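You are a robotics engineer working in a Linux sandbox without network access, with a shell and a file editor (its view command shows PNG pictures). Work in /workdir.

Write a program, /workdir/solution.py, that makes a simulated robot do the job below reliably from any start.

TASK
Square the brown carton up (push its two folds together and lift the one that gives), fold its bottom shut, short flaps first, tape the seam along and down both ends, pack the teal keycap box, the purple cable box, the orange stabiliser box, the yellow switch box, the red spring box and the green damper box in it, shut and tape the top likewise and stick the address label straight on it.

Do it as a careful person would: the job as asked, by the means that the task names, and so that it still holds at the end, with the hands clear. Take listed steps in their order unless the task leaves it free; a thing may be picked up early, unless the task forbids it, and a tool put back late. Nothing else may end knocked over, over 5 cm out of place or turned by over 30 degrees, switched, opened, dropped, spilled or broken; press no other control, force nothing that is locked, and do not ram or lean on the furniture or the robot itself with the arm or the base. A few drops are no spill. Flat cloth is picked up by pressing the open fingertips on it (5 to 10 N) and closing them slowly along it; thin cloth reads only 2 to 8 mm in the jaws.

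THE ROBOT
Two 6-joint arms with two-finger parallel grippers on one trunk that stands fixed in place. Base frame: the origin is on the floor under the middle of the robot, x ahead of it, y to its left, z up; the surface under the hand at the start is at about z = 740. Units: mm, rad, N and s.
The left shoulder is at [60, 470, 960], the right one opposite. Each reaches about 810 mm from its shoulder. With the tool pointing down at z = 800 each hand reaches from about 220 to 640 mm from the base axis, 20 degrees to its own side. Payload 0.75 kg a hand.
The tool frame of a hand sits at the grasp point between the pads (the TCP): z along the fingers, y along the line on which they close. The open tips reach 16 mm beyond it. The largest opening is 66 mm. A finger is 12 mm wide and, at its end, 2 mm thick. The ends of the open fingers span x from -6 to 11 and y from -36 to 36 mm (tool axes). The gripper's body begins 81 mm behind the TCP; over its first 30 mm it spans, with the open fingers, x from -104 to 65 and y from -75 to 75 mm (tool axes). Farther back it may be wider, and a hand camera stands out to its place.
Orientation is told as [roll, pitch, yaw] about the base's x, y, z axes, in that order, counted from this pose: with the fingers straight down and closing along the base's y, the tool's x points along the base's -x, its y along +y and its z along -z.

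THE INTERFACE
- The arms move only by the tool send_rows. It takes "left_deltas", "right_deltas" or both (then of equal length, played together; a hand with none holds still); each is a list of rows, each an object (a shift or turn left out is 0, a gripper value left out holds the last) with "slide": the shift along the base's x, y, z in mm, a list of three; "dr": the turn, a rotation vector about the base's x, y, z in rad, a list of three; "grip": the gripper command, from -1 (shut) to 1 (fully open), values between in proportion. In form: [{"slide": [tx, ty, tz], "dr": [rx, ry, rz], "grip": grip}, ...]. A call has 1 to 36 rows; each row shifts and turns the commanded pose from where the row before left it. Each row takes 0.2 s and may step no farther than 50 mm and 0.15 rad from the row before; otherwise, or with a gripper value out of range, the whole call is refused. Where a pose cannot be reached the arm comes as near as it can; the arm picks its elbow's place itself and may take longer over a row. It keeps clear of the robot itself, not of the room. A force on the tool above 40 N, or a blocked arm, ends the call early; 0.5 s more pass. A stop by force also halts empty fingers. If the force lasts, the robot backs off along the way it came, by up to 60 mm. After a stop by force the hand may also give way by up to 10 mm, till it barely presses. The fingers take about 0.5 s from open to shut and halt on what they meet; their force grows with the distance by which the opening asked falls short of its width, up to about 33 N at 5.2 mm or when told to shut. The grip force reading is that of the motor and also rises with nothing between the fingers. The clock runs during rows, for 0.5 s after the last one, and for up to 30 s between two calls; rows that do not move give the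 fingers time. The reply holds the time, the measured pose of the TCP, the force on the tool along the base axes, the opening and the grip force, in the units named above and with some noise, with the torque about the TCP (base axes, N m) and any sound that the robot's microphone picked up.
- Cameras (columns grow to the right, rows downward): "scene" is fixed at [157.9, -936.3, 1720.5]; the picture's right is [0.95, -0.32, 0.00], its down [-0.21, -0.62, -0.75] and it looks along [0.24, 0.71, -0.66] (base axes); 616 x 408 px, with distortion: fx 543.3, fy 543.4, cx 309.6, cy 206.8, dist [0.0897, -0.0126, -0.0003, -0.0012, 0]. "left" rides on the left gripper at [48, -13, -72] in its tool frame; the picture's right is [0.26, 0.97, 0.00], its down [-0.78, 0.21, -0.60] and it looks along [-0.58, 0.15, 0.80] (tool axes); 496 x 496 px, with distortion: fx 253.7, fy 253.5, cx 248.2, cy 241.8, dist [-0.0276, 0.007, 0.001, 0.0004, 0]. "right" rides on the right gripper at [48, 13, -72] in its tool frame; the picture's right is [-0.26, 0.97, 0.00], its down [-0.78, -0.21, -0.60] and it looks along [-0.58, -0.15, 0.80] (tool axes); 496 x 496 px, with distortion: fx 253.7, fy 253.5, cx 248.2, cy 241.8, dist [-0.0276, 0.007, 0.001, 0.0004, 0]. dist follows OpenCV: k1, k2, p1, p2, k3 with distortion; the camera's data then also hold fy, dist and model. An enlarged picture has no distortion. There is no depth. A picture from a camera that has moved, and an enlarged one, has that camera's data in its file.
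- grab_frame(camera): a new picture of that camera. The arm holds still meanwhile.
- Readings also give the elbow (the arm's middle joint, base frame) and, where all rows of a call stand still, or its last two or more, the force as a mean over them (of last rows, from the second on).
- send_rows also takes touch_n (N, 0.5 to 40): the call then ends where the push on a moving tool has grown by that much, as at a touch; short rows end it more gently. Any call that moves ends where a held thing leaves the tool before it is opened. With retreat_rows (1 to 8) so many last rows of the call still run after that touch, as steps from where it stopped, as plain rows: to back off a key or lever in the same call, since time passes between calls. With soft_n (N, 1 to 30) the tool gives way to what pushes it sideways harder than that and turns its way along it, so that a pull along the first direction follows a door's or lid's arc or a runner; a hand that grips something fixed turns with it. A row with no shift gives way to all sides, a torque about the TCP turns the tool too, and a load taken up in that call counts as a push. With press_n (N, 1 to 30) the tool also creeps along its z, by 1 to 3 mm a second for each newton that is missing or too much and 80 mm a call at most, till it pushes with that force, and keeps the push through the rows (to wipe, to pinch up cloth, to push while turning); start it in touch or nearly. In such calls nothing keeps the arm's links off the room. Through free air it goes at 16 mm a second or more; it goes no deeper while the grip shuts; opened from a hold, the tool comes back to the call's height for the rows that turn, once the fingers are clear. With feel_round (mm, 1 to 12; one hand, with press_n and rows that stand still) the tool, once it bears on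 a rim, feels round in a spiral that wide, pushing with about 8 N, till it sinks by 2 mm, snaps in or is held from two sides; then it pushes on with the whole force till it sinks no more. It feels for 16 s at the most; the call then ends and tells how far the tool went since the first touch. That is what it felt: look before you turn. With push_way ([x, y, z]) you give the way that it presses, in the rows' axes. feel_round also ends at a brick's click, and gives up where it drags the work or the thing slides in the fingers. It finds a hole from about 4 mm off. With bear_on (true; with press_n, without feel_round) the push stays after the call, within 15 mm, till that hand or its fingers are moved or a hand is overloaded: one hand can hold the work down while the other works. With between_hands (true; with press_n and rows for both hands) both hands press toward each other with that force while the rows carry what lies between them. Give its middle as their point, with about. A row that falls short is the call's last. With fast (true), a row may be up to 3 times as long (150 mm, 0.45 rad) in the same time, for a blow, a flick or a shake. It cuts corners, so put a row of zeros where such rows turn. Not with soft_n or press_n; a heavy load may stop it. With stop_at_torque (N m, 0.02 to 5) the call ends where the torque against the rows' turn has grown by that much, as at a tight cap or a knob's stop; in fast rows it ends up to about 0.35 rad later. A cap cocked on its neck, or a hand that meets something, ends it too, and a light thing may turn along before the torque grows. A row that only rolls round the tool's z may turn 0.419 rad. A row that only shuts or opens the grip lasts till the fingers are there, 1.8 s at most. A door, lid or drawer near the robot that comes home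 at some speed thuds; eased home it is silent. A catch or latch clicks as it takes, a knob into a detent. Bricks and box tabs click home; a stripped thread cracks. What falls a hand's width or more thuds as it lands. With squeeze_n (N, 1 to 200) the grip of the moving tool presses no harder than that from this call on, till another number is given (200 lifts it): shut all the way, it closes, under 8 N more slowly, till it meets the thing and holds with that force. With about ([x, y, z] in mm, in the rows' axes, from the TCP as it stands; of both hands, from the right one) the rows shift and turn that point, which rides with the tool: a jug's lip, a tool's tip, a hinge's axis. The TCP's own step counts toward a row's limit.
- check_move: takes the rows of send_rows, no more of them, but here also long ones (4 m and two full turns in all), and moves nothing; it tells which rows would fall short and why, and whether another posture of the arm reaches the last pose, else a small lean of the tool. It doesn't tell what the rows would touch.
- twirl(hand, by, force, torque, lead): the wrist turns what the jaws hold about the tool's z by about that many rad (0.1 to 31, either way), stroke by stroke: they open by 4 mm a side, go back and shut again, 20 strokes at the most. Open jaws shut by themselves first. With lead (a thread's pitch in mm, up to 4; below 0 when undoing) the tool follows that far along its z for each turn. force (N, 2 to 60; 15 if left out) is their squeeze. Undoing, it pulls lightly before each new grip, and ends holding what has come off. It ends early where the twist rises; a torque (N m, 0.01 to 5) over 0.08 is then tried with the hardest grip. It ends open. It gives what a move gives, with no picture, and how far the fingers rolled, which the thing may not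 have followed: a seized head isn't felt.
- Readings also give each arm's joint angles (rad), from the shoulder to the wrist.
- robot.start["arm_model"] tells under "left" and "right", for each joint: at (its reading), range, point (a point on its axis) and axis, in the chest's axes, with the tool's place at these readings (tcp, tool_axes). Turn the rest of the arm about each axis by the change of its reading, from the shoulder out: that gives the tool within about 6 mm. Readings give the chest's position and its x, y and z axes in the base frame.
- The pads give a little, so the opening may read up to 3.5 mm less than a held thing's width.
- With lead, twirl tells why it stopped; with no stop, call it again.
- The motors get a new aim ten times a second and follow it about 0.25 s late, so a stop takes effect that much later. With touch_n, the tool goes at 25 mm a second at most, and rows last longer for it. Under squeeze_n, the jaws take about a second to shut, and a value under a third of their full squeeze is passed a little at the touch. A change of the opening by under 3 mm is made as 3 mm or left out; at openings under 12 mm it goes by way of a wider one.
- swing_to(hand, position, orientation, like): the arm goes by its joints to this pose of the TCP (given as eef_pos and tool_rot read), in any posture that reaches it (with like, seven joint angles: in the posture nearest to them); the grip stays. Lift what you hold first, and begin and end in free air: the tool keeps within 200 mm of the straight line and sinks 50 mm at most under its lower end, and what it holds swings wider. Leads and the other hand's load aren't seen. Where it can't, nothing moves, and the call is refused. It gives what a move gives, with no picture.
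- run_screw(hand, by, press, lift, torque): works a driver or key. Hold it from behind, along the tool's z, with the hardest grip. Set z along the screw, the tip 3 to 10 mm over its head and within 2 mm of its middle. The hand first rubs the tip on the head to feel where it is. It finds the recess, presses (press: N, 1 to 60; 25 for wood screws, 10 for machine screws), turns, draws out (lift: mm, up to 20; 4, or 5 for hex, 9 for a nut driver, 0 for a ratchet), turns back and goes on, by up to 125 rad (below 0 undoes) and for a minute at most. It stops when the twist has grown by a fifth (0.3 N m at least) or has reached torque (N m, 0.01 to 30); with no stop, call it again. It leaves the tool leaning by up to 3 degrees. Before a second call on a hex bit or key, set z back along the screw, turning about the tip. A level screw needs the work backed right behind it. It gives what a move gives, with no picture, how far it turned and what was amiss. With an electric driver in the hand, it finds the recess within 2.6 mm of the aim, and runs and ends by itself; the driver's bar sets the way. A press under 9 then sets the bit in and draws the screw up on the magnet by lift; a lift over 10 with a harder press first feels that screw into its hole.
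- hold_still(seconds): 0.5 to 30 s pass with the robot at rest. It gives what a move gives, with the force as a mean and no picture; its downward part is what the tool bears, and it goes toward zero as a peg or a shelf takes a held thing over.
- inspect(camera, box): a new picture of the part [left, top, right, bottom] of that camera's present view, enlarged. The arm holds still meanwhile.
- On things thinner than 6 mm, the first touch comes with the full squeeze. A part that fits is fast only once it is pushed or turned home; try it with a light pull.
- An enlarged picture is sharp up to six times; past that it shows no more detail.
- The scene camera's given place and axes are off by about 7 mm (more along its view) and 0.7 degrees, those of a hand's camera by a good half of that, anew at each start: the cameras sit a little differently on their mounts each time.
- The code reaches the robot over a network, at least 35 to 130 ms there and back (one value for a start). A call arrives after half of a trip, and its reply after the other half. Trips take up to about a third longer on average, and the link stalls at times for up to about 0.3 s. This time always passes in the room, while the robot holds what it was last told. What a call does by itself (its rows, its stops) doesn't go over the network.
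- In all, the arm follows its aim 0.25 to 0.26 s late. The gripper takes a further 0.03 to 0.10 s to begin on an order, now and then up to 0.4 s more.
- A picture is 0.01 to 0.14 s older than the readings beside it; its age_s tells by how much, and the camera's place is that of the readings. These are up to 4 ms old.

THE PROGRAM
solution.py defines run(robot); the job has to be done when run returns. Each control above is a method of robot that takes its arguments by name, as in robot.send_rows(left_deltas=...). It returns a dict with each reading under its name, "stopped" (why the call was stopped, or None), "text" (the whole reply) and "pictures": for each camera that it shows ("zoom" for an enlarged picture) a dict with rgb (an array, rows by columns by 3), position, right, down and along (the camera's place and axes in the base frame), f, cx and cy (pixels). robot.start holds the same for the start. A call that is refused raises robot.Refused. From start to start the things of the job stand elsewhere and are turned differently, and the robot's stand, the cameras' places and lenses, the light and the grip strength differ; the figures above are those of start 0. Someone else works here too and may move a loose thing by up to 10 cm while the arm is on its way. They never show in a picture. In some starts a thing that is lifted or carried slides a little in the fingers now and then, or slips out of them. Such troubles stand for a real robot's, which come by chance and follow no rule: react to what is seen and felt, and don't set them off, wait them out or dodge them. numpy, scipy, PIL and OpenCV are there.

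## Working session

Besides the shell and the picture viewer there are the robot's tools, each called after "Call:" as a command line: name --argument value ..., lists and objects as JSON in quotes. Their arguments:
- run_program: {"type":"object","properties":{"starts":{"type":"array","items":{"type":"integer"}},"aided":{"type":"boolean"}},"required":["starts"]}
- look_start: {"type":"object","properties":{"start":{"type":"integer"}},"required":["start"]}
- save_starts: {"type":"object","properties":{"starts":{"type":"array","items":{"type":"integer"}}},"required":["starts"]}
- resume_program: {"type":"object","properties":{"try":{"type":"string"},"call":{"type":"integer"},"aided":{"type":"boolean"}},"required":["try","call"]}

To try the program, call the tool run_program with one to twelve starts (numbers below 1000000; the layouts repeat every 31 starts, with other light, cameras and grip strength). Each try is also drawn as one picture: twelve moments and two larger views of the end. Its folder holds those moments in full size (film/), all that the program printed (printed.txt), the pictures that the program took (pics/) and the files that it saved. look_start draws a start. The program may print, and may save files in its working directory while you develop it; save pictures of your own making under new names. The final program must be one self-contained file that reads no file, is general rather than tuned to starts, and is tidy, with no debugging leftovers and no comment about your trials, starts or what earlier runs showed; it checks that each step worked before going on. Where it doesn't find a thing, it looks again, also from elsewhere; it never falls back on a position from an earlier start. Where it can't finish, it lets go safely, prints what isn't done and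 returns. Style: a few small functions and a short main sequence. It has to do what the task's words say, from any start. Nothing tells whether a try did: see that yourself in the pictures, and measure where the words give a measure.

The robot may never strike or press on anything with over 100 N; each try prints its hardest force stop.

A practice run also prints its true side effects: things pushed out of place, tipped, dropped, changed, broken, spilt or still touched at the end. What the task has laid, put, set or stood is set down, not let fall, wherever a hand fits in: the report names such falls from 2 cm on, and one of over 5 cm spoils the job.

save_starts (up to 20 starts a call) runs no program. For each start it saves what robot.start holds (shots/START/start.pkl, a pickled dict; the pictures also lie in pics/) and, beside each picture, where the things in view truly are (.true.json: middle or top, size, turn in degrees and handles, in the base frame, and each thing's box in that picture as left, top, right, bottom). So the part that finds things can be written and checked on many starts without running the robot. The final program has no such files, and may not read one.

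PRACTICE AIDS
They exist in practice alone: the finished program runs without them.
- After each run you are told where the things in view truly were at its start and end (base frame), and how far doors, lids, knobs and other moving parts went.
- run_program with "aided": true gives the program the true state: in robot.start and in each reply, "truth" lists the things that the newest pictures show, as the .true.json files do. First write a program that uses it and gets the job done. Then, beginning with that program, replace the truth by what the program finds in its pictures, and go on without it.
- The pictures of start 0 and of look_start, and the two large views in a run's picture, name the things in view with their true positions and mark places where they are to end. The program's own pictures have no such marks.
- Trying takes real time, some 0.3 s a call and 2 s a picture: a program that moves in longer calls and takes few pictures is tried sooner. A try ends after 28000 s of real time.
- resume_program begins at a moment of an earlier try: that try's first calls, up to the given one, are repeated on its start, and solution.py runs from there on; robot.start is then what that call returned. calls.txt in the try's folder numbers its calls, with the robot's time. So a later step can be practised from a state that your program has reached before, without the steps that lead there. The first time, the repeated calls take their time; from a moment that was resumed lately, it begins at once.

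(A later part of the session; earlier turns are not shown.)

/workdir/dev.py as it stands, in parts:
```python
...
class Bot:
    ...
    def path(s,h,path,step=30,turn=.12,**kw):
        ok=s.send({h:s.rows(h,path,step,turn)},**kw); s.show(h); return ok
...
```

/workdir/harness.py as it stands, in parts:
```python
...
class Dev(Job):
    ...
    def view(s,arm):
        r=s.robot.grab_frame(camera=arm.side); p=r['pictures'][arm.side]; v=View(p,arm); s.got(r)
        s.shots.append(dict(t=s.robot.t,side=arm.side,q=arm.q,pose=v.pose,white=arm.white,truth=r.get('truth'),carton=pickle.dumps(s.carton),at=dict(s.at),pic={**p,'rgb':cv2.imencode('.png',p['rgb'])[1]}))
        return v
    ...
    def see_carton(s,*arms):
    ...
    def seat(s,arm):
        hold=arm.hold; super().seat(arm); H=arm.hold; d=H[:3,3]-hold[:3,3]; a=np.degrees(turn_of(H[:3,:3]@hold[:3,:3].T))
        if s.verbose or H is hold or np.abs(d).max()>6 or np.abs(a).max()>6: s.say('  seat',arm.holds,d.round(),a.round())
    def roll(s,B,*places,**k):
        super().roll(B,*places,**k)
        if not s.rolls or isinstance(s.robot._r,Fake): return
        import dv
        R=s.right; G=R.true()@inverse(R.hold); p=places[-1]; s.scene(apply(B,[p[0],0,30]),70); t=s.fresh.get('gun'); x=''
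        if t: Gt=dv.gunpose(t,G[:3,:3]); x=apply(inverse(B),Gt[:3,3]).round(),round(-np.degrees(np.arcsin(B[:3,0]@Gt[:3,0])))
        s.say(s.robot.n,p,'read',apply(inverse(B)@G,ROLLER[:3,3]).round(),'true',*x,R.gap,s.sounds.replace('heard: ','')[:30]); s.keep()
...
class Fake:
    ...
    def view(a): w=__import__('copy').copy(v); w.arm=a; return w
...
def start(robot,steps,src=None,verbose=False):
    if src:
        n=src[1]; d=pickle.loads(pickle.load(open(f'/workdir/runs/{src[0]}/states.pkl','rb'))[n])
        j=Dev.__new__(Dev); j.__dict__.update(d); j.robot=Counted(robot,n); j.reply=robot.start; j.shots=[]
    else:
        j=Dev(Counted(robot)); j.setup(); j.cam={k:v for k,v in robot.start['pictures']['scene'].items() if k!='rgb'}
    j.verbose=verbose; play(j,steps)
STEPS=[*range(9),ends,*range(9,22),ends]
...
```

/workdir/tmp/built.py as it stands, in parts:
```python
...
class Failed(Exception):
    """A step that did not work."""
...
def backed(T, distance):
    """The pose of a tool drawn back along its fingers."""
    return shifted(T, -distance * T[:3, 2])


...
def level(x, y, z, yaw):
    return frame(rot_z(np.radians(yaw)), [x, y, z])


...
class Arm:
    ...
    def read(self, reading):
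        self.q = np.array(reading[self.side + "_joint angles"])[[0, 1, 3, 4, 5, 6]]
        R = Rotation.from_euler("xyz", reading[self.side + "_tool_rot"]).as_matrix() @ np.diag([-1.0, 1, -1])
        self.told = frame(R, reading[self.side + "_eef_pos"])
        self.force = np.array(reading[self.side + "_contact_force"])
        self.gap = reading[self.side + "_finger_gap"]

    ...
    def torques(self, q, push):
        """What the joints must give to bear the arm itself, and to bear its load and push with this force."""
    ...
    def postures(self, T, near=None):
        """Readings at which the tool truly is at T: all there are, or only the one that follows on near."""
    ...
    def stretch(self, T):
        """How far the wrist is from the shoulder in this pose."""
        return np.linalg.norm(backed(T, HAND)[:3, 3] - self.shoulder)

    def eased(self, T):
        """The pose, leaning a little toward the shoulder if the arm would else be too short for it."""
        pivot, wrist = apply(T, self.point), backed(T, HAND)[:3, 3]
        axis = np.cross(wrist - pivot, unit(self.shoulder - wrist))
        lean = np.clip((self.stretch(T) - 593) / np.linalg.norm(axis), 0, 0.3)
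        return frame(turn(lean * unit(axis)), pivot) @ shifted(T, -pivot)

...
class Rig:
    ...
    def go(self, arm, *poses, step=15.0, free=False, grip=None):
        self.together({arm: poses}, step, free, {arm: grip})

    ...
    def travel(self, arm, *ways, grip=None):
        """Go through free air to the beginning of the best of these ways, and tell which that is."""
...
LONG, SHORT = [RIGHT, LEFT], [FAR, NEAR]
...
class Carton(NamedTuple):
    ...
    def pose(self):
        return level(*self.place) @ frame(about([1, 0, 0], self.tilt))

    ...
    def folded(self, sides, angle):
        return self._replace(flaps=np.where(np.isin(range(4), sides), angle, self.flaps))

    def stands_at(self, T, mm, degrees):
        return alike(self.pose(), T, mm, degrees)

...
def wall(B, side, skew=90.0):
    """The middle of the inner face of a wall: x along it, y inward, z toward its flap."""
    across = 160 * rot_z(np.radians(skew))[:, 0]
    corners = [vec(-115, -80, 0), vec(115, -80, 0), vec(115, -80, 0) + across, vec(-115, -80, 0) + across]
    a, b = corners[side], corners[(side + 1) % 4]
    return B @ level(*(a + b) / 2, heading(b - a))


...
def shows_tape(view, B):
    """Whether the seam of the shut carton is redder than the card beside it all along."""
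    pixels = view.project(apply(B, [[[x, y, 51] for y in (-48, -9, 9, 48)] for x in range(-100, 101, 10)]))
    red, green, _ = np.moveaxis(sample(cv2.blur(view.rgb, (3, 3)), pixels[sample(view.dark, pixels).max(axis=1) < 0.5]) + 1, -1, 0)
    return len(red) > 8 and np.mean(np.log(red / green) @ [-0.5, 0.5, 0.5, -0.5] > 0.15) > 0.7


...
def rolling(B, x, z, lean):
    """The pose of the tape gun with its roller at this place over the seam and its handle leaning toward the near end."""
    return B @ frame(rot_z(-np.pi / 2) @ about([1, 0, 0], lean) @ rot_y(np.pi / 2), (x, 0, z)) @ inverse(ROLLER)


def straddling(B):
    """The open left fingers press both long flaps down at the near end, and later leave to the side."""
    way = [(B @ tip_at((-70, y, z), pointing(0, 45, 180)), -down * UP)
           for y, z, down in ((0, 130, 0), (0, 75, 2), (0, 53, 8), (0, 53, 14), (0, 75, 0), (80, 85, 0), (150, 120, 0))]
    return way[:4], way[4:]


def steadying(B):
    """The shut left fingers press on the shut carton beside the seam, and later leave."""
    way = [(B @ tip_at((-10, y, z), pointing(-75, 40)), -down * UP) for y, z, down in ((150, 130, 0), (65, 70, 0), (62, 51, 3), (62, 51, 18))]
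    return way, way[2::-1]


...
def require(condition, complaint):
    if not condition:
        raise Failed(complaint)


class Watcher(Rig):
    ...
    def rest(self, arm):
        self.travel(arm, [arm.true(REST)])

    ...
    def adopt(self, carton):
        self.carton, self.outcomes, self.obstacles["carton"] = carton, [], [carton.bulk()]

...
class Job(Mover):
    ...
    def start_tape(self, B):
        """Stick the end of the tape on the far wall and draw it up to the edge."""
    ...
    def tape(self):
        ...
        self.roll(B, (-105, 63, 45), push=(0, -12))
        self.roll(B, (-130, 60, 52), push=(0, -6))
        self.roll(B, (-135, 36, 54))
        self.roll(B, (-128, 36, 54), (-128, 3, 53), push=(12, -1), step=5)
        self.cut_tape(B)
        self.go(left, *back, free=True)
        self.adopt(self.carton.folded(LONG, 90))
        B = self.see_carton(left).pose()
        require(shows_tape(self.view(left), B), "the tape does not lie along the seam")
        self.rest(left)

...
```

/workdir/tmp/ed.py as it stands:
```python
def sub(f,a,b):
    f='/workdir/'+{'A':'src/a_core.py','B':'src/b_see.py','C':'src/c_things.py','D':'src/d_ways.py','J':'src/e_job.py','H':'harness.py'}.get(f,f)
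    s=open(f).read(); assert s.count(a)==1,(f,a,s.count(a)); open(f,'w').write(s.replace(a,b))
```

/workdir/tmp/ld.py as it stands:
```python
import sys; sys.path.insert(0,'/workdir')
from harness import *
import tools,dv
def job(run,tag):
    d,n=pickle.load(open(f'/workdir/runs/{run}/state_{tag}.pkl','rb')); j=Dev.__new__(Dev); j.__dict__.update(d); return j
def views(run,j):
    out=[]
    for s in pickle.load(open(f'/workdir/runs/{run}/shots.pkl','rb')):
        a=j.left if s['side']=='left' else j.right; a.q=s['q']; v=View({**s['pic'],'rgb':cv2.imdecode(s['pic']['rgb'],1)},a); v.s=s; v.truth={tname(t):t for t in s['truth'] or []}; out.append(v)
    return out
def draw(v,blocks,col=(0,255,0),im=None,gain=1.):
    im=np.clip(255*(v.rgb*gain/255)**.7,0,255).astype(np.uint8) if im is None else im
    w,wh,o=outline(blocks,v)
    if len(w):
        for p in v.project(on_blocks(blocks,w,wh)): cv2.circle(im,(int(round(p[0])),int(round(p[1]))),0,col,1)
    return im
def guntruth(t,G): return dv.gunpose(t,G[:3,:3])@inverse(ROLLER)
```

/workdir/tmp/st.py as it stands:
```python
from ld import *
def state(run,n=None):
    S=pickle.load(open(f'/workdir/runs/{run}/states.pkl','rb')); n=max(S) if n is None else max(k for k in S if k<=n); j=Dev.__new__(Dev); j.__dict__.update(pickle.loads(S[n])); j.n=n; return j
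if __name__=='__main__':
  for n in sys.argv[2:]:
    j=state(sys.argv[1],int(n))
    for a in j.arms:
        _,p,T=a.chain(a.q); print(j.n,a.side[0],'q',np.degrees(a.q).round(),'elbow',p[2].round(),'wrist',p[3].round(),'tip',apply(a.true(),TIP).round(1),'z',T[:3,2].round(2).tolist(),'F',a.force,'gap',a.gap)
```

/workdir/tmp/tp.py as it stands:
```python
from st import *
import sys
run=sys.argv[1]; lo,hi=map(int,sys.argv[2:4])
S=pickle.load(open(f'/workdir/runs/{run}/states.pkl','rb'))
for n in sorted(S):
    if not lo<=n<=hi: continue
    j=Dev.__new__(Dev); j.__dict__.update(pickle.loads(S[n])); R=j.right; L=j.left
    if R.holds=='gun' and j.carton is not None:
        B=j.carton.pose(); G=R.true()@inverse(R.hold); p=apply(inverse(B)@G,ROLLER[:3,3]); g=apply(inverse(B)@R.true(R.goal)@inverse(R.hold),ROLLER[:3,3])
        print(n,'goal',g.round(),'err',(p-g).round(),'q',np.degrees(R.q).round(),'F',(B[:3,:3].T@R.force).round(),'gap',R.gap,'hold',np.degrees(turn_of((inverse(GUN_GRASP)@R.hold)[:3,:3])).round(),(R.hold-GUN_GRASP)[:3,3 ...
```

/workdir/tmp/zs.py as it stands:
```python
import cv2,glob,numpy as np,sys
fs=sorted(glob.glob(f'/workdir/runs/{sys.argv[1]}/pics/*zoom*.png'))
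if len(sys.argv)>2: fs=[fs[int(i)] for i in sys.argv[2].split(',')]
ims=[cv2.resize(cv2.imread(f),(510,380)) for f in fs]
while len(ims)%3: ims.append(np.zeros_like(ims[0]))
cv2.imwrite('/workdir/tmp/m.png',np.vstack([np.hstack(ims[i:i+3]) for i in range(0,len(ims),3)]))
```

View /workdir/tmp/m.png

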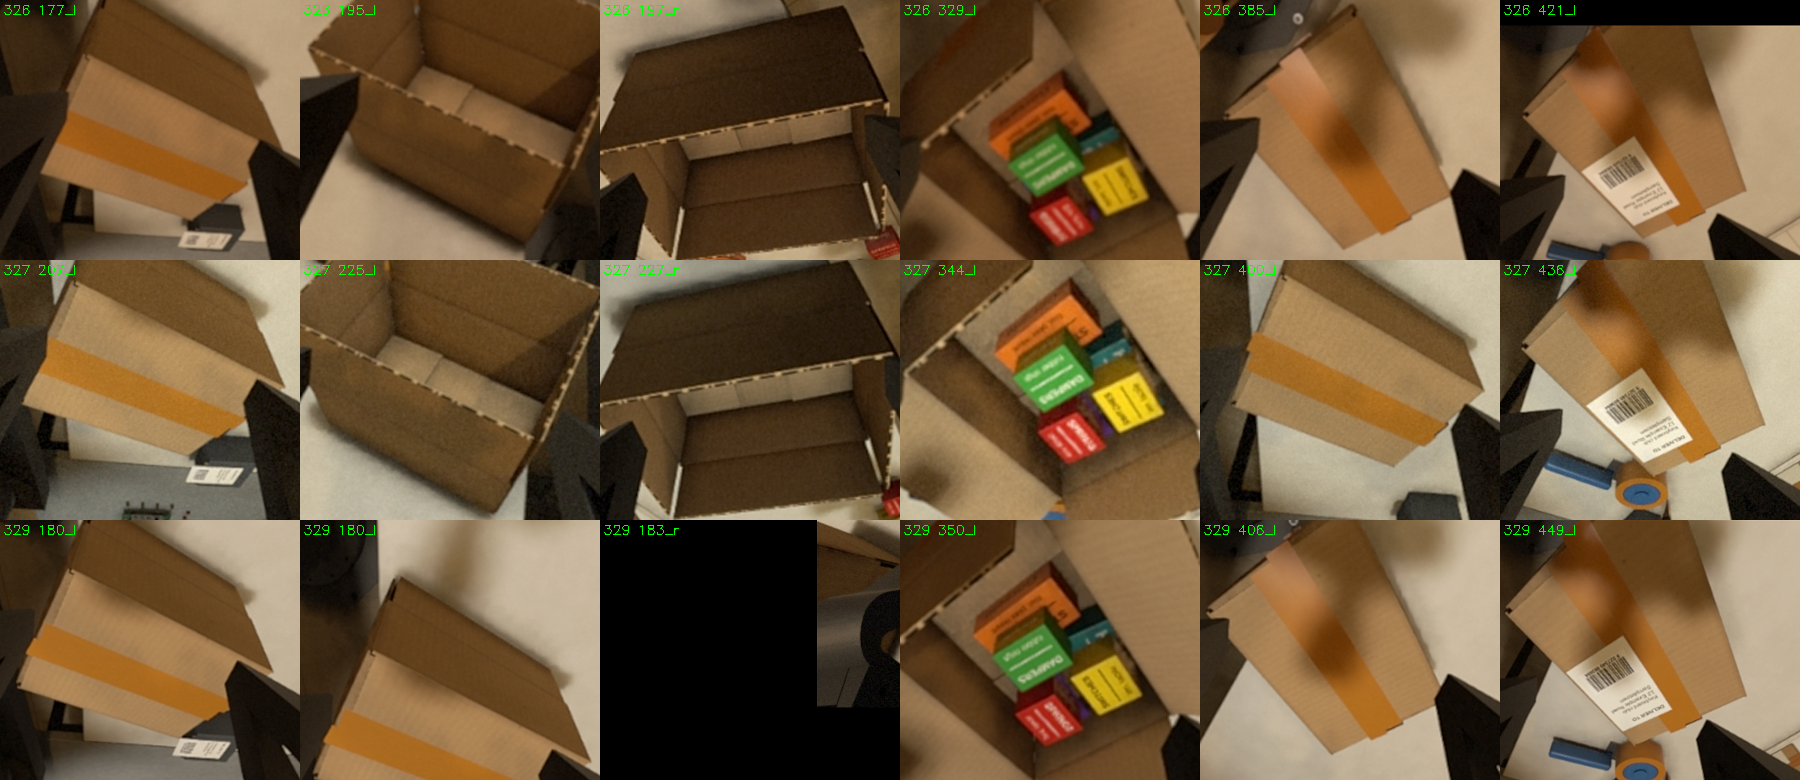

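```bash
cd /workdir; for r in 326 327; do tail -42 runs/104_start$r/calls.txt | head -16 | awk '{printf "%s %.1f %s; ", $1, $2-p, substr($4,1,1); p=$2}'; echo; done; tail -44 runs/104_start329/calls.txt | head -22 | awk '{printf "%s %.1f %s; ", $1, $2-p, substr($4,1,1); p=$2}'; echo; cd tmp; for r in 101_start{7,10,13,14} 098_start{2,3,4,6,7}; do python3 tp.py $r 100 600 | grep -E "goal \[-128\. +-?[01]\. +3\.\]" | sed -E 's/q \[[^]]*\]//; s/hold.*L \[[^]]*\]//' ; done; python3 - <<'E'
import cv2,numpy as np
ims=[cv2.imread(f'/workdir/runs/104_start329/pics/{n}.png') for n in ('183_right','412_right','420_right')]
cv2.imwrite('/workdir/tmp/m.png',np.hstack(ims))
E
```

```text
331 832.1 s; 332 1.8 s; 333 3.3 s; 334 3.2 s; 335 3.8 s; 336 0.1 g; 337 0.2 g; 338 3.2 s; 339 6.0 s; 340 0.1 g; 341 2.0 s; 342 1.8 s; 343 1.0 s; 344 2.4 s; 345 7.8 s; 346 2.2 s; 
345 863.1 s; 346 1.8 s; 347 3.4 s; 348 3.2 s; 349 2.6 s; 350 0.1 g; 351 0.2 g; 352 3.6 s; 353 5.8 s; 354 0.1 g; 355 2.1 s; 356 1.8 s; 357 1.0 s; 358 2.2 s; 359 7.8 s; 360 1.8 s; 
355 889.6 g; 356 0.2 g; 357 3.1 s; 358 1.3 s; 359 2.8 s; 360 1.2 s; 361 5.2 s; 362 0.0 g; 363 2.0 s; 364 1.6 s; 365 2.2 s; 366 2.4 s; 367 2.8 s; 368 0.1 g; 369 3.2 s; 370 0.0 g; 371 8.0 s; 372 3.0 s; 373 0.1 g; 374 1.5 s; 375 0.1 g; 376 1.4 s; 
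164 goal [-128.   -0.    3.] err [15.  1.  4.]  F [-7.  1.  0.] gap 22.8  rip, rip
360 goal [-128.    0.    3.] err [ 8. -1.  1.]  F [-9. -0.  0.] gap 22.8  rip, snap, rip
156 goal [-128.    0.    3.] err [14.  1.  5.]  F [-7.  1.  0.] gap 23.2  rip
349 goal [-128.    0.    3.] err [13. -1. -1.]  F [-9.  1. -1.] gap 23.2  rip, snap, rip
136 goal [-128.    0.    3.] err [17. -0.  4.]  F [-6.  1. -1.] gap 23.3  rip
314 goal [-128.    0.    3.] err [9. 3. 2.]  F [-10.   2.  -0.] gap 22.9  rip, snap, rip
204 goal [-128.   -0.    3.] err [17.  2.  6.]  F [-7.  1. -0.] gap 23.1  rip
384 goal [-128.    0.    3.] err [9. 2. 5.]  F [-9. -4. -1.] gap 23.1  rip, rip, snap, rip
160 goal [-128.   -0.    3.] err [15. -1.  4.]  F [-7.  1.  1.] gap 23.2  rip
192 goal [-128.    0.    3.] err [14.  3.  4.]  F [-9.  2.  0.] gap 23.0  rip
390 goal [-128.   -0.    3.] err [10.  3.  5.]  F [-9.  3.  1.] gap 23.0  rip, rip, snap, rip
150 goal [-128.    0.    3.] err [12.  1.  5.]  F [-9.  1.  1.] gap 23.0  rip, rip
376 goal [-128.   -0.    3.] err [12.  0.  2.]  F [-10.   2.  -0.] gap 23.0  rip, snap, rip
179 goal [-128.   -0.    3.] err [16.  3.  7.]  F [-7.  2. -0.] gap 22.8  rip, rip
238 goal [-128.   -0.    3.] err [13. -1.  5.]  F [-5. -1. -1.] gap 22.8  rip
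468 goal [-128.    0.    3.] err [ 6. -1.  1.]  F [-11.   1.   0.] gap 22.8  rip, rip, snap, rip
```

View /workdir/tmp/m.png

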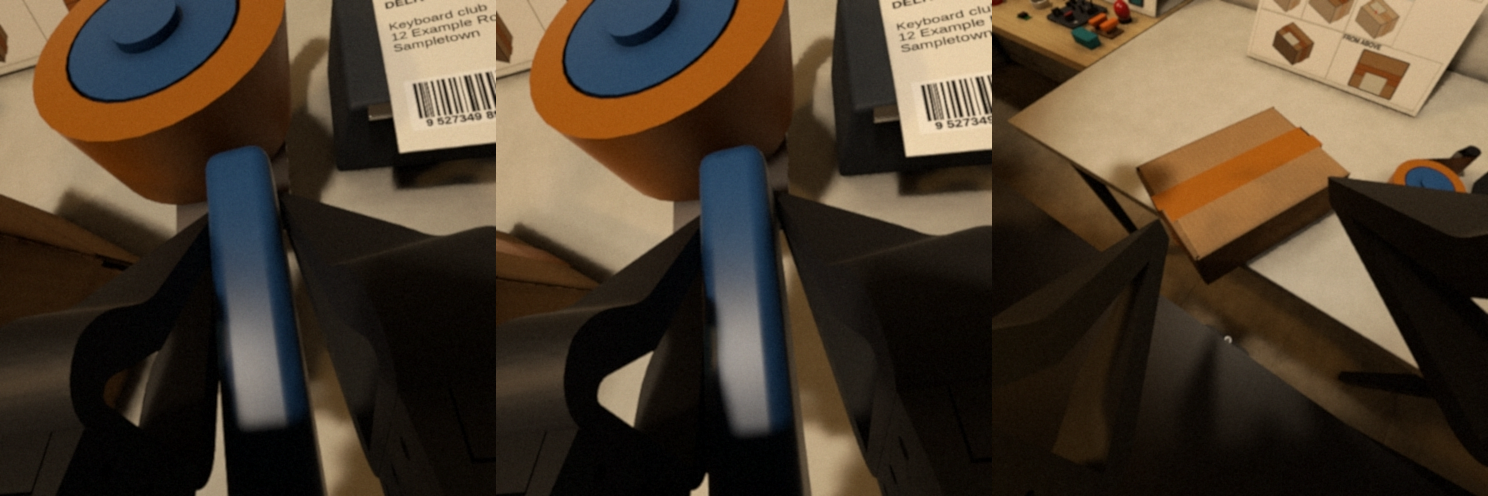

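```bash
cd /workdir/tmp; cat > tq.py <<'E'
from st import *
j=state('101_start9',358); R=j.right
for yaw in (-21,-27):
    B=level(364,26,791,yaw); q=R.q
    for p in [(-105,63,45),(-130,60,52),(-135,36,54),(-128,22,53),(-128,3,53),(-128,0,46),(-165,0,46),(-175,90,46),(-165,20,38),(-165,20,30),(-170,60,30),(-170,90,25),(-170,90,15),(-160,90,20)]:
        T=rolling(B,*p)@R.hold; q=R.postures(R.eased(T),q)[0]; o,l=R.torques(q,np.zeros(3))
        print(yaw,p,np.degrees(q).round(),'tq %.1f'%(abs(o[1]+l[1])/1000),'str %.0f'%R.stretch(T),'wrist',backed(T,200)[:3,3].round())
E
python3 tq.py
```

```text
-21 (-105, 63, 45) [ 97.  31.  74. -66.  62.  35.] tq 11.3 str 516 wrist [  14.   20. 1114.]
-21 (-130, 60, 52) [102.  38.  67. -71.  69.  35.] tq 11.8 str 533 wrist [ -37.   40. 1082.]
-21 (-135, 36, 54) [103.  42.  67. -73.  70.  38.] tq 12.0 str 533 wrist [ -49.   44. 1049.]
-21 (-128, 22, 53) [102.  41.  70. -73.  67.  41.] tq 11.9 str 526 wrist [ -39.   40. 1039.]
-21 (-128, 3, 53) [102.  43.  71. -74.  66.  43.] tq 11.9 str 524 wrist [ -39.   40. 1020.]
-21 (-128, 0, 46) [ 99.  38.  75. -70.  61.  44.] tq 11.7 str 512 wrist [ -12.   30. 1047.]
-21 (-165, 0, 46) [103.  42.  68. -68.  65.  42.] tq 12.0 str 531 wrist [ -46.   43. 1047.]
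-21 (-175, 90, 46) [104.  38.  57. -63.  73.  29.] tq 11.9 str 558 wrist [ -56.   47. 1137.]
-21 (-165, 20, 38) [ 99.  34.  72. -61.  60.  40.] tq 11.6 str 523 wrist [ -11.   30. 1095.]
-21 (-165, 20, 30) [ 95.  29.  76. -55.  54.  38.] tq 11.3 str 511 wrist [  28.   15. 1119.]
-21 (-170, 60, 30) [ 96.  28.  70. -52.  59.  32.] tq 11.2 str 527 wrist [  23.   17. 1159.]
-21 (-170, 90, 25) [ 93.  24.  68. -44.  59.  26.] tq 11.0 str 534 wrist [  48.    7. 1200.]
-21 (-170, 90, 15) [ 86.  20.  72. -33.  53.  21.] tq 10.7 str 525 wrist [ 102.  -14. 1216.]
-21 (-160, 90, 20) [ 88.  21.  71. -38.  55.  23.] tq 10.8 str 526 wrist [  84.   -7. 1209.]
-27 (-105, 63, 45) [ 96.  39.  60. -64.  69.  32.] tq 12.0 str 550 wrist [  15.   57. 1114.]
-27 (-130, 60, 52) [101.  48.  49. -68.  77.  29.] tq 12.6 str 573 wrist [ -34.   82. 1082.]
-27 (-135, 36, 54) [102.  52.  47. -70.  77.  31.] tq 12.8 str 574 wrist [ -45.   87. 1049.]
-27 (-128, 22, 53) [101.  51.  52. -70.  75.  34.] tq 12.7 str 566 wrist [ -36.   83. 1039.]
-27 (-128, 3, 53) [101.  52.  53. -70.  74.  37.] tq 12.7 str 564 wrist [ -36.   83. 1020.]
-27 (-128, 0, 46) [ 99.  46.  60. -66.  68.  39.] tq 12.4 str 550 wrist [  -9.   69. 1047.]
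-27 (-165, 0, 46) [102.  52.  49. -65.  74.  36.] tq 12.8 str 572 wrist [ -42.   86. 1047.]
-27 (-175, 90, 46) [103.  50.  34. -62.  82.  23.] tq 12.8 str 598 wrist [ -51.   90. 1137.]
-27 (-165, 20, 38) [ 98.  43.  56. -59.  68.  36.] tq 12.4 str 560 wrist [  -9.   69. 1095.]
-27 (-165, 20, 30) [ 95.  37.  63. -53.  61.  37.] tq 12.0 str 545 wrist [  28.   50. 1119.]
-27 (-170, 60, 30) [ 95.  36.  56. -51.  67.  32.] tq 12.0 str 560 wrist [  24.   52. 1159.]
-27 (-170, 90, 25) [ 93.  32.  54. -45.  67.  28.] tq 11.7 str 564 wrist [  48.   40. 1200.]
-27 (-170, 90, 15) [ 87.  26.  62. -35.  59.  26.] tq 11.3 str 549 wrist [  99.   14. 1216.]
-27 (-160, 90, 20) [ 89.  28.  60. -40.  62.  27.] tq 11.4 str 552 wrist [  82.   22. 1209.]
```

```bash
cd /workdir/tmp; python3 - <<'E'
from ed import sub
sub('J','''            self.roll(B, (156, 45, 15), (145, 15, 5), (138, 0, 5), step=10)
            self.roll(B, (128, 0, 5), (128, 40, 12), push=(-force, 0), step=4)''','''            self.roll(B, (156, 45, 15), (145, 20, 5), (138, 7, 5), step=10)
            self.roll(B, (128, 7, 5), (128, 40, 12), push=(-force, 0), step=4)''')
sub('J','''    def cut_tape(self, B):
        """Tip the gun till its blade meets the tape, which is kept taut."""
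        for x, z, lean in ((-128, 0, 46), (-130, 0, 39), (-132, 0, 32), (-135, 2, 25), (-138, 5, 18)):
            self.roll(B, (x, z, lean), push=(11, -1))
            if "snap" in self.sounds:
                return self.roll(B, (-165, z, lean), (-175, 90, lean), step=12)
''','''    def end_tape(self, B):
        """Draw the tape over the near edge and roll it down the wall."""
        self.roll(B, (-130, 60, 52), push=(0, -6))
        for force in (12, 14, 16):
            self.roll(B, (-135, 36, 54))
            self.roll(B, (-128, 36, 54), (-128, 21, 53), push=(force, -1), step=5)
            if "rip" in self.sounds:
                return
        raise Failed("the tape does not take on the near wall")

    def cut_tape(self, B):
        """Tip the gun till its blade meets the tape, which is kept taut."""
        for x, z, lean in ((-128, 19, 46), (-130, 18, 39), (-132, 17, 32), (-135, 17, 25), (-138, 17, 18)):
            self.roll(B, (x, z, lean), push=(11, -1))
            if "snap" in self.sounds:
                return self.roll(B, (-165, 25, min(lean, 36)), (-168, 90, 18), step=12)
''')
sub('J','''        self.roll(B, (-130, 60, 52), push=(0, -6))
        self.roll(B, (-135, 36, 54))
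        self.roll(B, (-128, 36, 54), (-128, 3, 53), push=(12, -1), step=5)
        self.cut_tape(B)''','''        self.end_tape(B)
        self.cut_tape(B)''')
sub('J','stands_at(place, 22, 10)','stands_at(place, 22, 7.5)')
E
cd ..; cp solution.py old/built_104.py; cat > solution.py <<'E'
import sys; sys.path.insert(0,'/workdir')
from harness import *
def part(j):
    self=j
    j.rolls=True
    left,right=j.left,j.right; B=j.carton.pose()
    way, aside = straddling(B)
    j.seat(right)
    j.start_tape(B)
    self.roll(B, (98, 63, 20), (-5, 63, 15), push=(0, -12))
    self.go(left, *aside, step=12)
    way, back = steadying(B)
    self.travel(left, way, grip=-1)
    self.go(left, *way[1:], step=10)
    self.roll(B, (-105, 63, 45), push=(0, -12))
    self.end_tape(B)
    self.cut_tape(B)
    self.go(left, *back, free=True)
    self.adopt(self.carton.folded(LONG, 90))
    B = self.see_carton(left).pose()
    require(shows_tape(self.view(left), B), "the tape does not lie along the seam")
    self.rest(left)
def run(robot): start(robot,[part,19,ends],src=('101_start9',349))
E
```

```text
(no output)
```

Call:
resume_program --try "101_start9" --call 349 --aided true

```text
start 9: the program ran to its end; ended at 951 s after 42 calls; force stops 0; side effects: none; picture: runs/105_start9/film.png
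truly, at the start (base frame, mm): brown carton middle [491.0, 56.0, 742.0], turned -91.0 degrees; teal keycap box middle [439.0, 377.0, 758.0], turned 175.0 degrees; brown carton inside top [449.0, 56.0, 823.0], turned -91.0 degrees; purple cable box middle [605.0, 246.0, 758.0], turned -55.0 degrees; orange stabiliser box middle [719.0, 221.0, 758.0], turned 3.0 degrees; yellow switch box middle [461.0, 303.0, 758.0], turned 75.0 degrees; red spring box middle [691.0, 366.0, 758.0], turned -70.0 degrees; green damper box middle [568.0, 365.0, 758.0], turned -76.0 degrees; address label middle [607.0, -487.0, 815.0], turned -82.0 degrees; brown carton left bottom flap middle [406.0, 92.0, 748.0], turned to 0.0 degrees (shut 90.0, open 0.0); brown carton front bottom flap middle [402.0, 57.0, 742.0], turned to 0.0 degrees (shut 90.0, open 0.0); brown carton left wall middle [491.0, 91.0, 748.0], turned to 2.0 degrees (shut 90.0, open 0.0); brown carton back bottom flap middle [400.0, -103.0, 751.0], turned to 0.0 degrees (shut 90.0, open 0.0); brown carton right bottom flap middle [404.0, -138.0, 745.0], turned to -0.0 degrees (shut 90.0, open 0.0); brown carton back wall middle [489.0, -104.0, 751.0], turned to 178.0 degrees (shut 90.0, open 0.0); brown carton left top flap middle [576.0, 90.0, 748.0], turned to 0.0 degrees (shut 90.0, open 0.0)
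truly, at the end (base frame, mm): brown carton middle [340.0, -47.0, 790.0], turned 153.0 degrees; address label middle [607.0, -487.0, 815.0], turned -82.0 degrees
truly, parts that move: brown carton left bottom flap turns from 90 (shut) to 0 (open) degrees: 0 at the start, 0 to 89.7 on the way, 89.7 at the end; brown carton front bottom flap turns from 90 (shut) to 0 (open) degrees: 0 at the start, 0 to 90 on the way, 90 at the end; brown carton left wall turns from 90 (shut) to 0 (open) degrees: 2 at the start, 2 to 87.6 on the way, 87.6 at the end; brown carton back bottom flap turns from 90 (shut) to 0 (open) degrees: 0 at the start, 0 to 90 on the way, 90 at the end; brown carton right bottom flap turns from 90 (shut) to 0 (open) degrees: -0 at the start, -0 to 89.7 on the way, 89.7 at the end; brown carton back wall turns from 90 (shut) to 0 (open) degrees: 178 at the start, 92.4 to 178 on the way, 92.4 at the end; brown carton left top flap turns from 90 (shut) to 0 (open) degrees: 0 at the start, 0 to 90 on the way, 90 at the end; brown carton right top flap turns from 90 (shut) to 0 (open) degrees: 89.7 at the start, 89.7 to 90 on the way, 90 at the end
  859 352 (138, 7, 5) read [139.   4.  12.] true [146.  -2.   9.] -6 21.6 
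  863 354 (128, 40, 12) read [115.   4.  42.] true [128.  -1.  40.] -15 21.8 rip, snap, rip
  867 356 (98, 70, 20) read [100.   4.  79.] true [110.  -0.  76.] -23 21.6 
  871 358 (-5, 63, 15) read [-2.  0. 65.] true [ 9. -4. 61.] -18 21.6 rip, rip, rip
  891 363 (-105, 63, 45) read [-103.   -3.   60.] true [-89.  -7.  61.] -49 21.8 rip, rip, rip, rip
  894 365 (-130, 60, 52) read [-129.   -0.   60.] true [-116.   -6.   61.] -56 21.8 rip
  896 367 (-135, 36, 54) read [-138.    0.   35.] true [-131.   -4.   30.] -55 21.6 
  898 369 (-128, 21, 53) read [-117.    4.   29.] true [-120.    3.   13.] -49 22.9 rip
  900 371 (-128, 19, 46) read [-115.    4.   23.] true [-123.    4.    8.] -42 22.9 rip, snap
  903 373 (-168, 90, 18) read [-168.    3.   92.] true [-175.    2.   85.] -15 22.4 
  913   carton [373.  28. 791. -26.] skew 94 [90. 92. 90. 92.] [0.66] | err [-4.64  1.97  1.27] [-0.07  0.04  0.98] skew 88 bb90 bt90 ft90 lt90 rt90
  931   gun put aside [0. 0.] -10
  931 == 19 put the tape gun back done at call 384
  935 peered at call 386
  942 peered at call 389
  951 END
```

```bash
cd /workdir; python3 tmp/zs.py 105_start9 -6,-5,-4,-3,-2,-1
```

```text
(no output)
```

View /workdir/tmp/m.png

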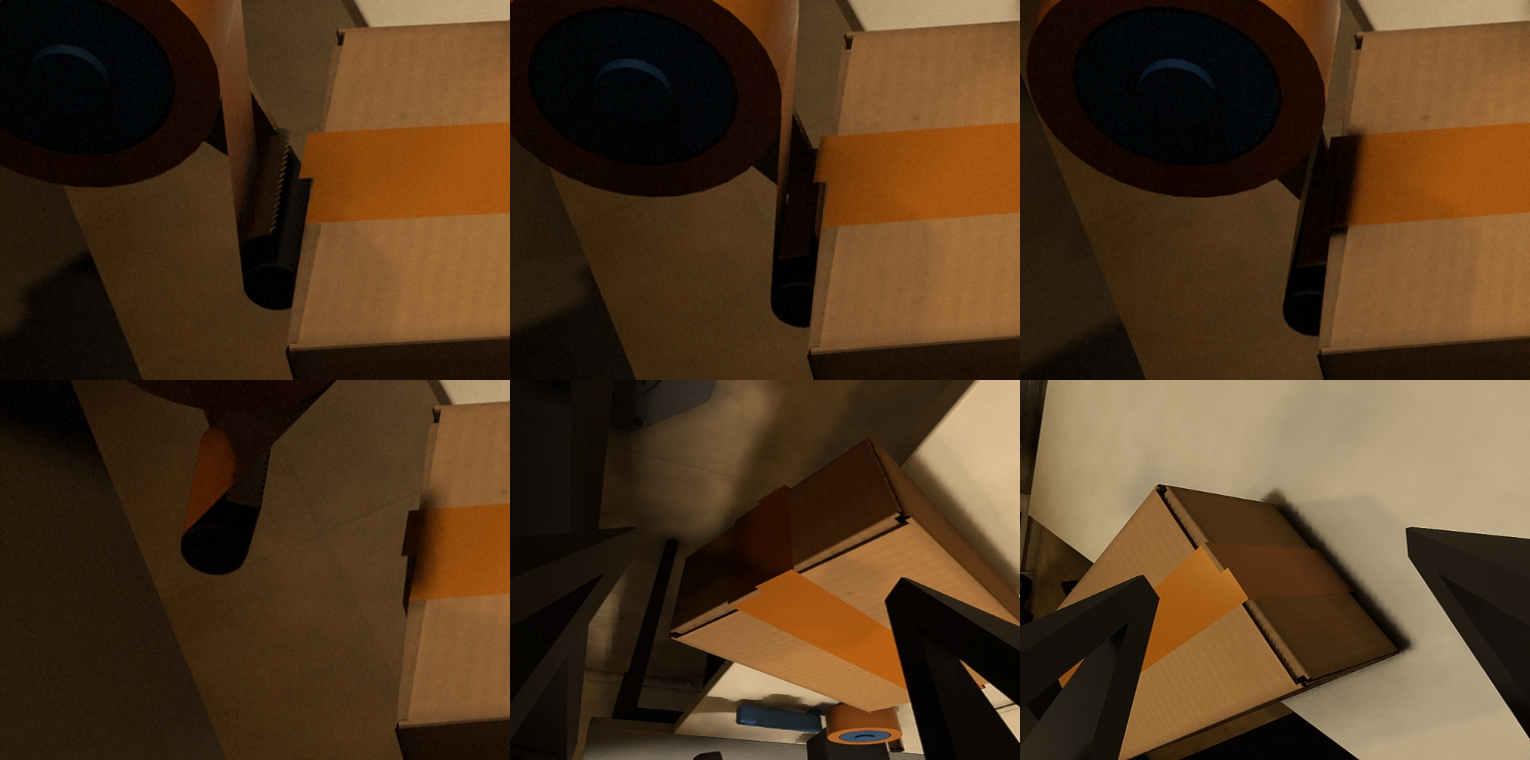

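```bash
cd /workdir; grep -c peered runs/*/printed.txt | grep -v ":0" | tr '\n' ' '; python3 - <<'E'
import cv2,glob,numpy as np,re
ims=[]
for f in sorted(glob.glob('/workdir/runs/*/printed.txt')):
    t=open(f).read()
    if 'peered' in t and '== 8' in t and int(f.split('/')[3][:3])<100:
        z=sorted(glob.glob(f[:-11]+'pics/*zoom*.png')); 
        if len(z)>=2 and len(z)<=4: ims+=[cv2.putText(cv2.resize(cv2.imread(x),(440,440)),f.split('/')[3],(5,20),0,.6,(0,255,0)) for x in z[:2]]
ims=ims[-8:]
while len(ims)%4: ims.append(np.zeros_like(ims[0]))
cv2.imwrite('/workdir/tmp/m.png',np.vstack([np.hstack(ims[i:i+4]) for i in range(0,len(ims),4)]))
E
```

```text
runs/092_start12/printed.txt:4 runs/092_start15/printed.txt:4 runs/092_start20/printed.txt:2 runs/092_start26/printed.txt:4 runs/103_start9/printed.txt:2 runs/105_start9/printed.txt:2 
```

View /workdir/tmp/m.png

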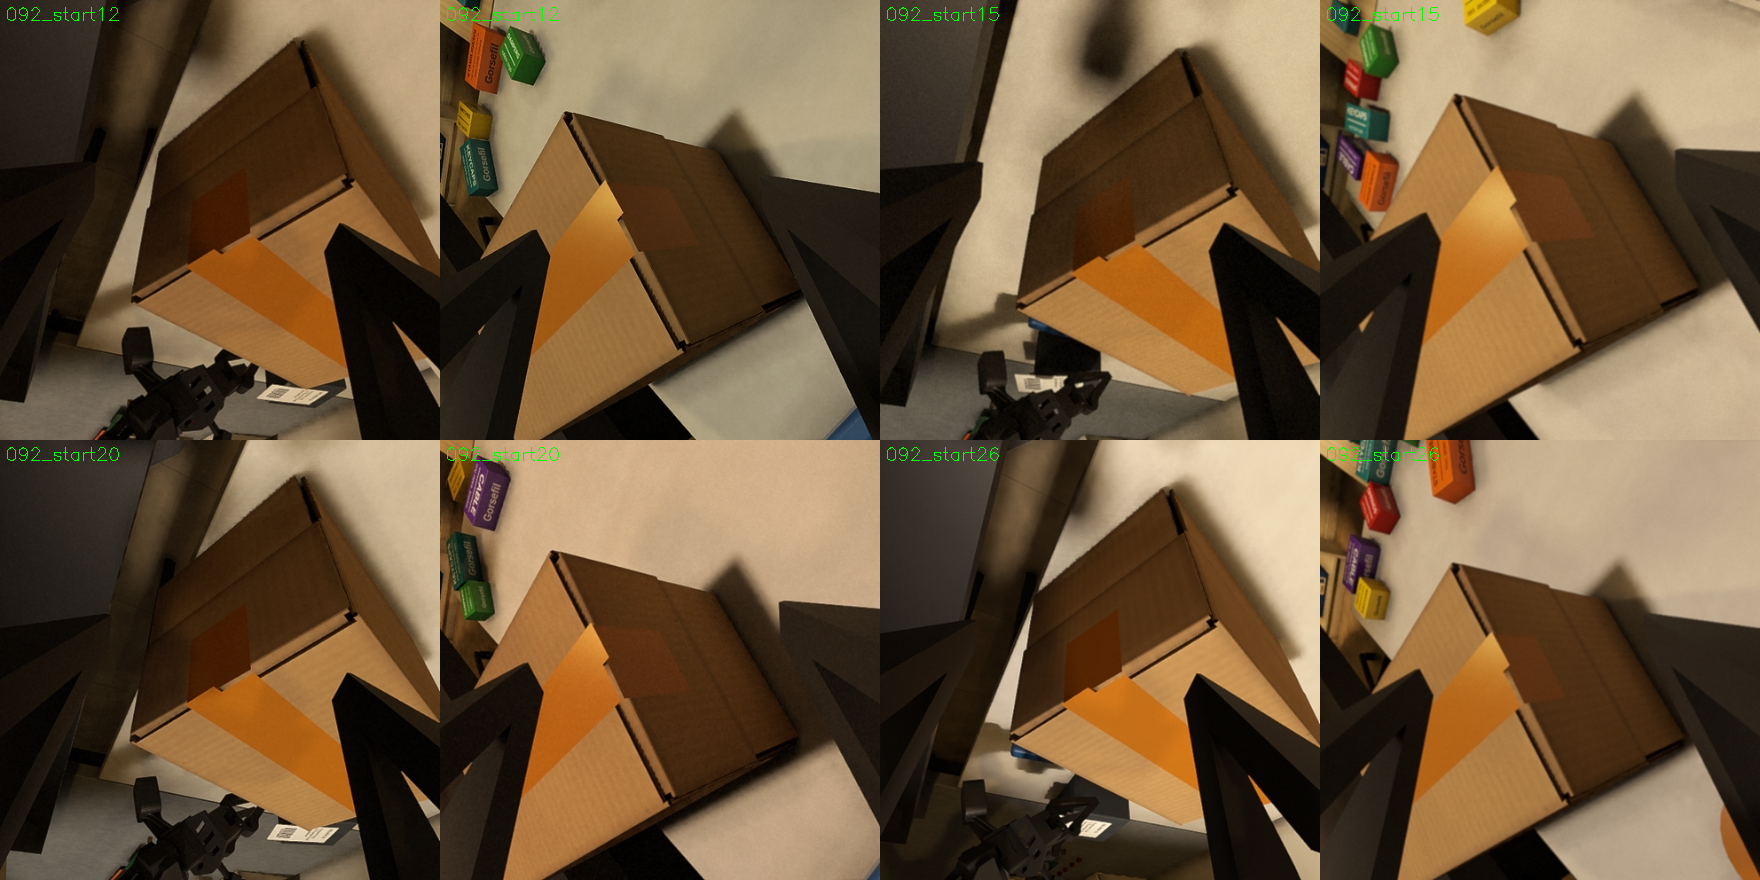

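```bash
cd /workdir/tmp; python3 - <<'E'
from ed import sub
sub('J','(145, 20, 5), (138, 7, 5), step=10)','(145, 15, 5), (138, -4, 5), step=10)')
sub('J','self.roll(B, (128, 7, 5), (128, 40, 12)','self.roll(B, (128, -4, 5), (128, 40, 12)')
sub('J','(-128, 21, 53)','(-128, 12, 53)')
sub('J','''        for x, z, lean in ((-128, 19, 46), (-130, 18, 39), (-132, 17, 32), (-135, 17, 25), (-138, 17, 18)):
            self.roll(B, (x, z, lean), push=(11, -1))''','''        for x, lean in ((-128, 46), (-130, 39), (-132, 32), (-135, 25), (-138, 18)):
            self.roll(B, (x, 10, lean), push=(11, -1))''')
sub('J','(-165, 25, min(lean, 36))','(-165, 20, min(lean, 36))')
sub('J','(138, 0, 5), (115, 65, 15), (0, 65, 15), (-115, 65, 45), (-130, -10, 55), (-130, -10, 30))','(138, -4, 5), (115, 65, 15), (0, 65, 15), (-115, 65, 45), (-130, 5, 55), (-130, 5, 30))')
sub('H',"and 'rip, rip' not in l:","and ('rip, rip' not in l or 'snap' in l):")
E
cd ..; cat > solution.py <<'E'
import sys; sys.path.insert(0,'/workdir')
from harness import *
def run(robot): start(robot,STEPS)
E
```

```text
(no output)
```

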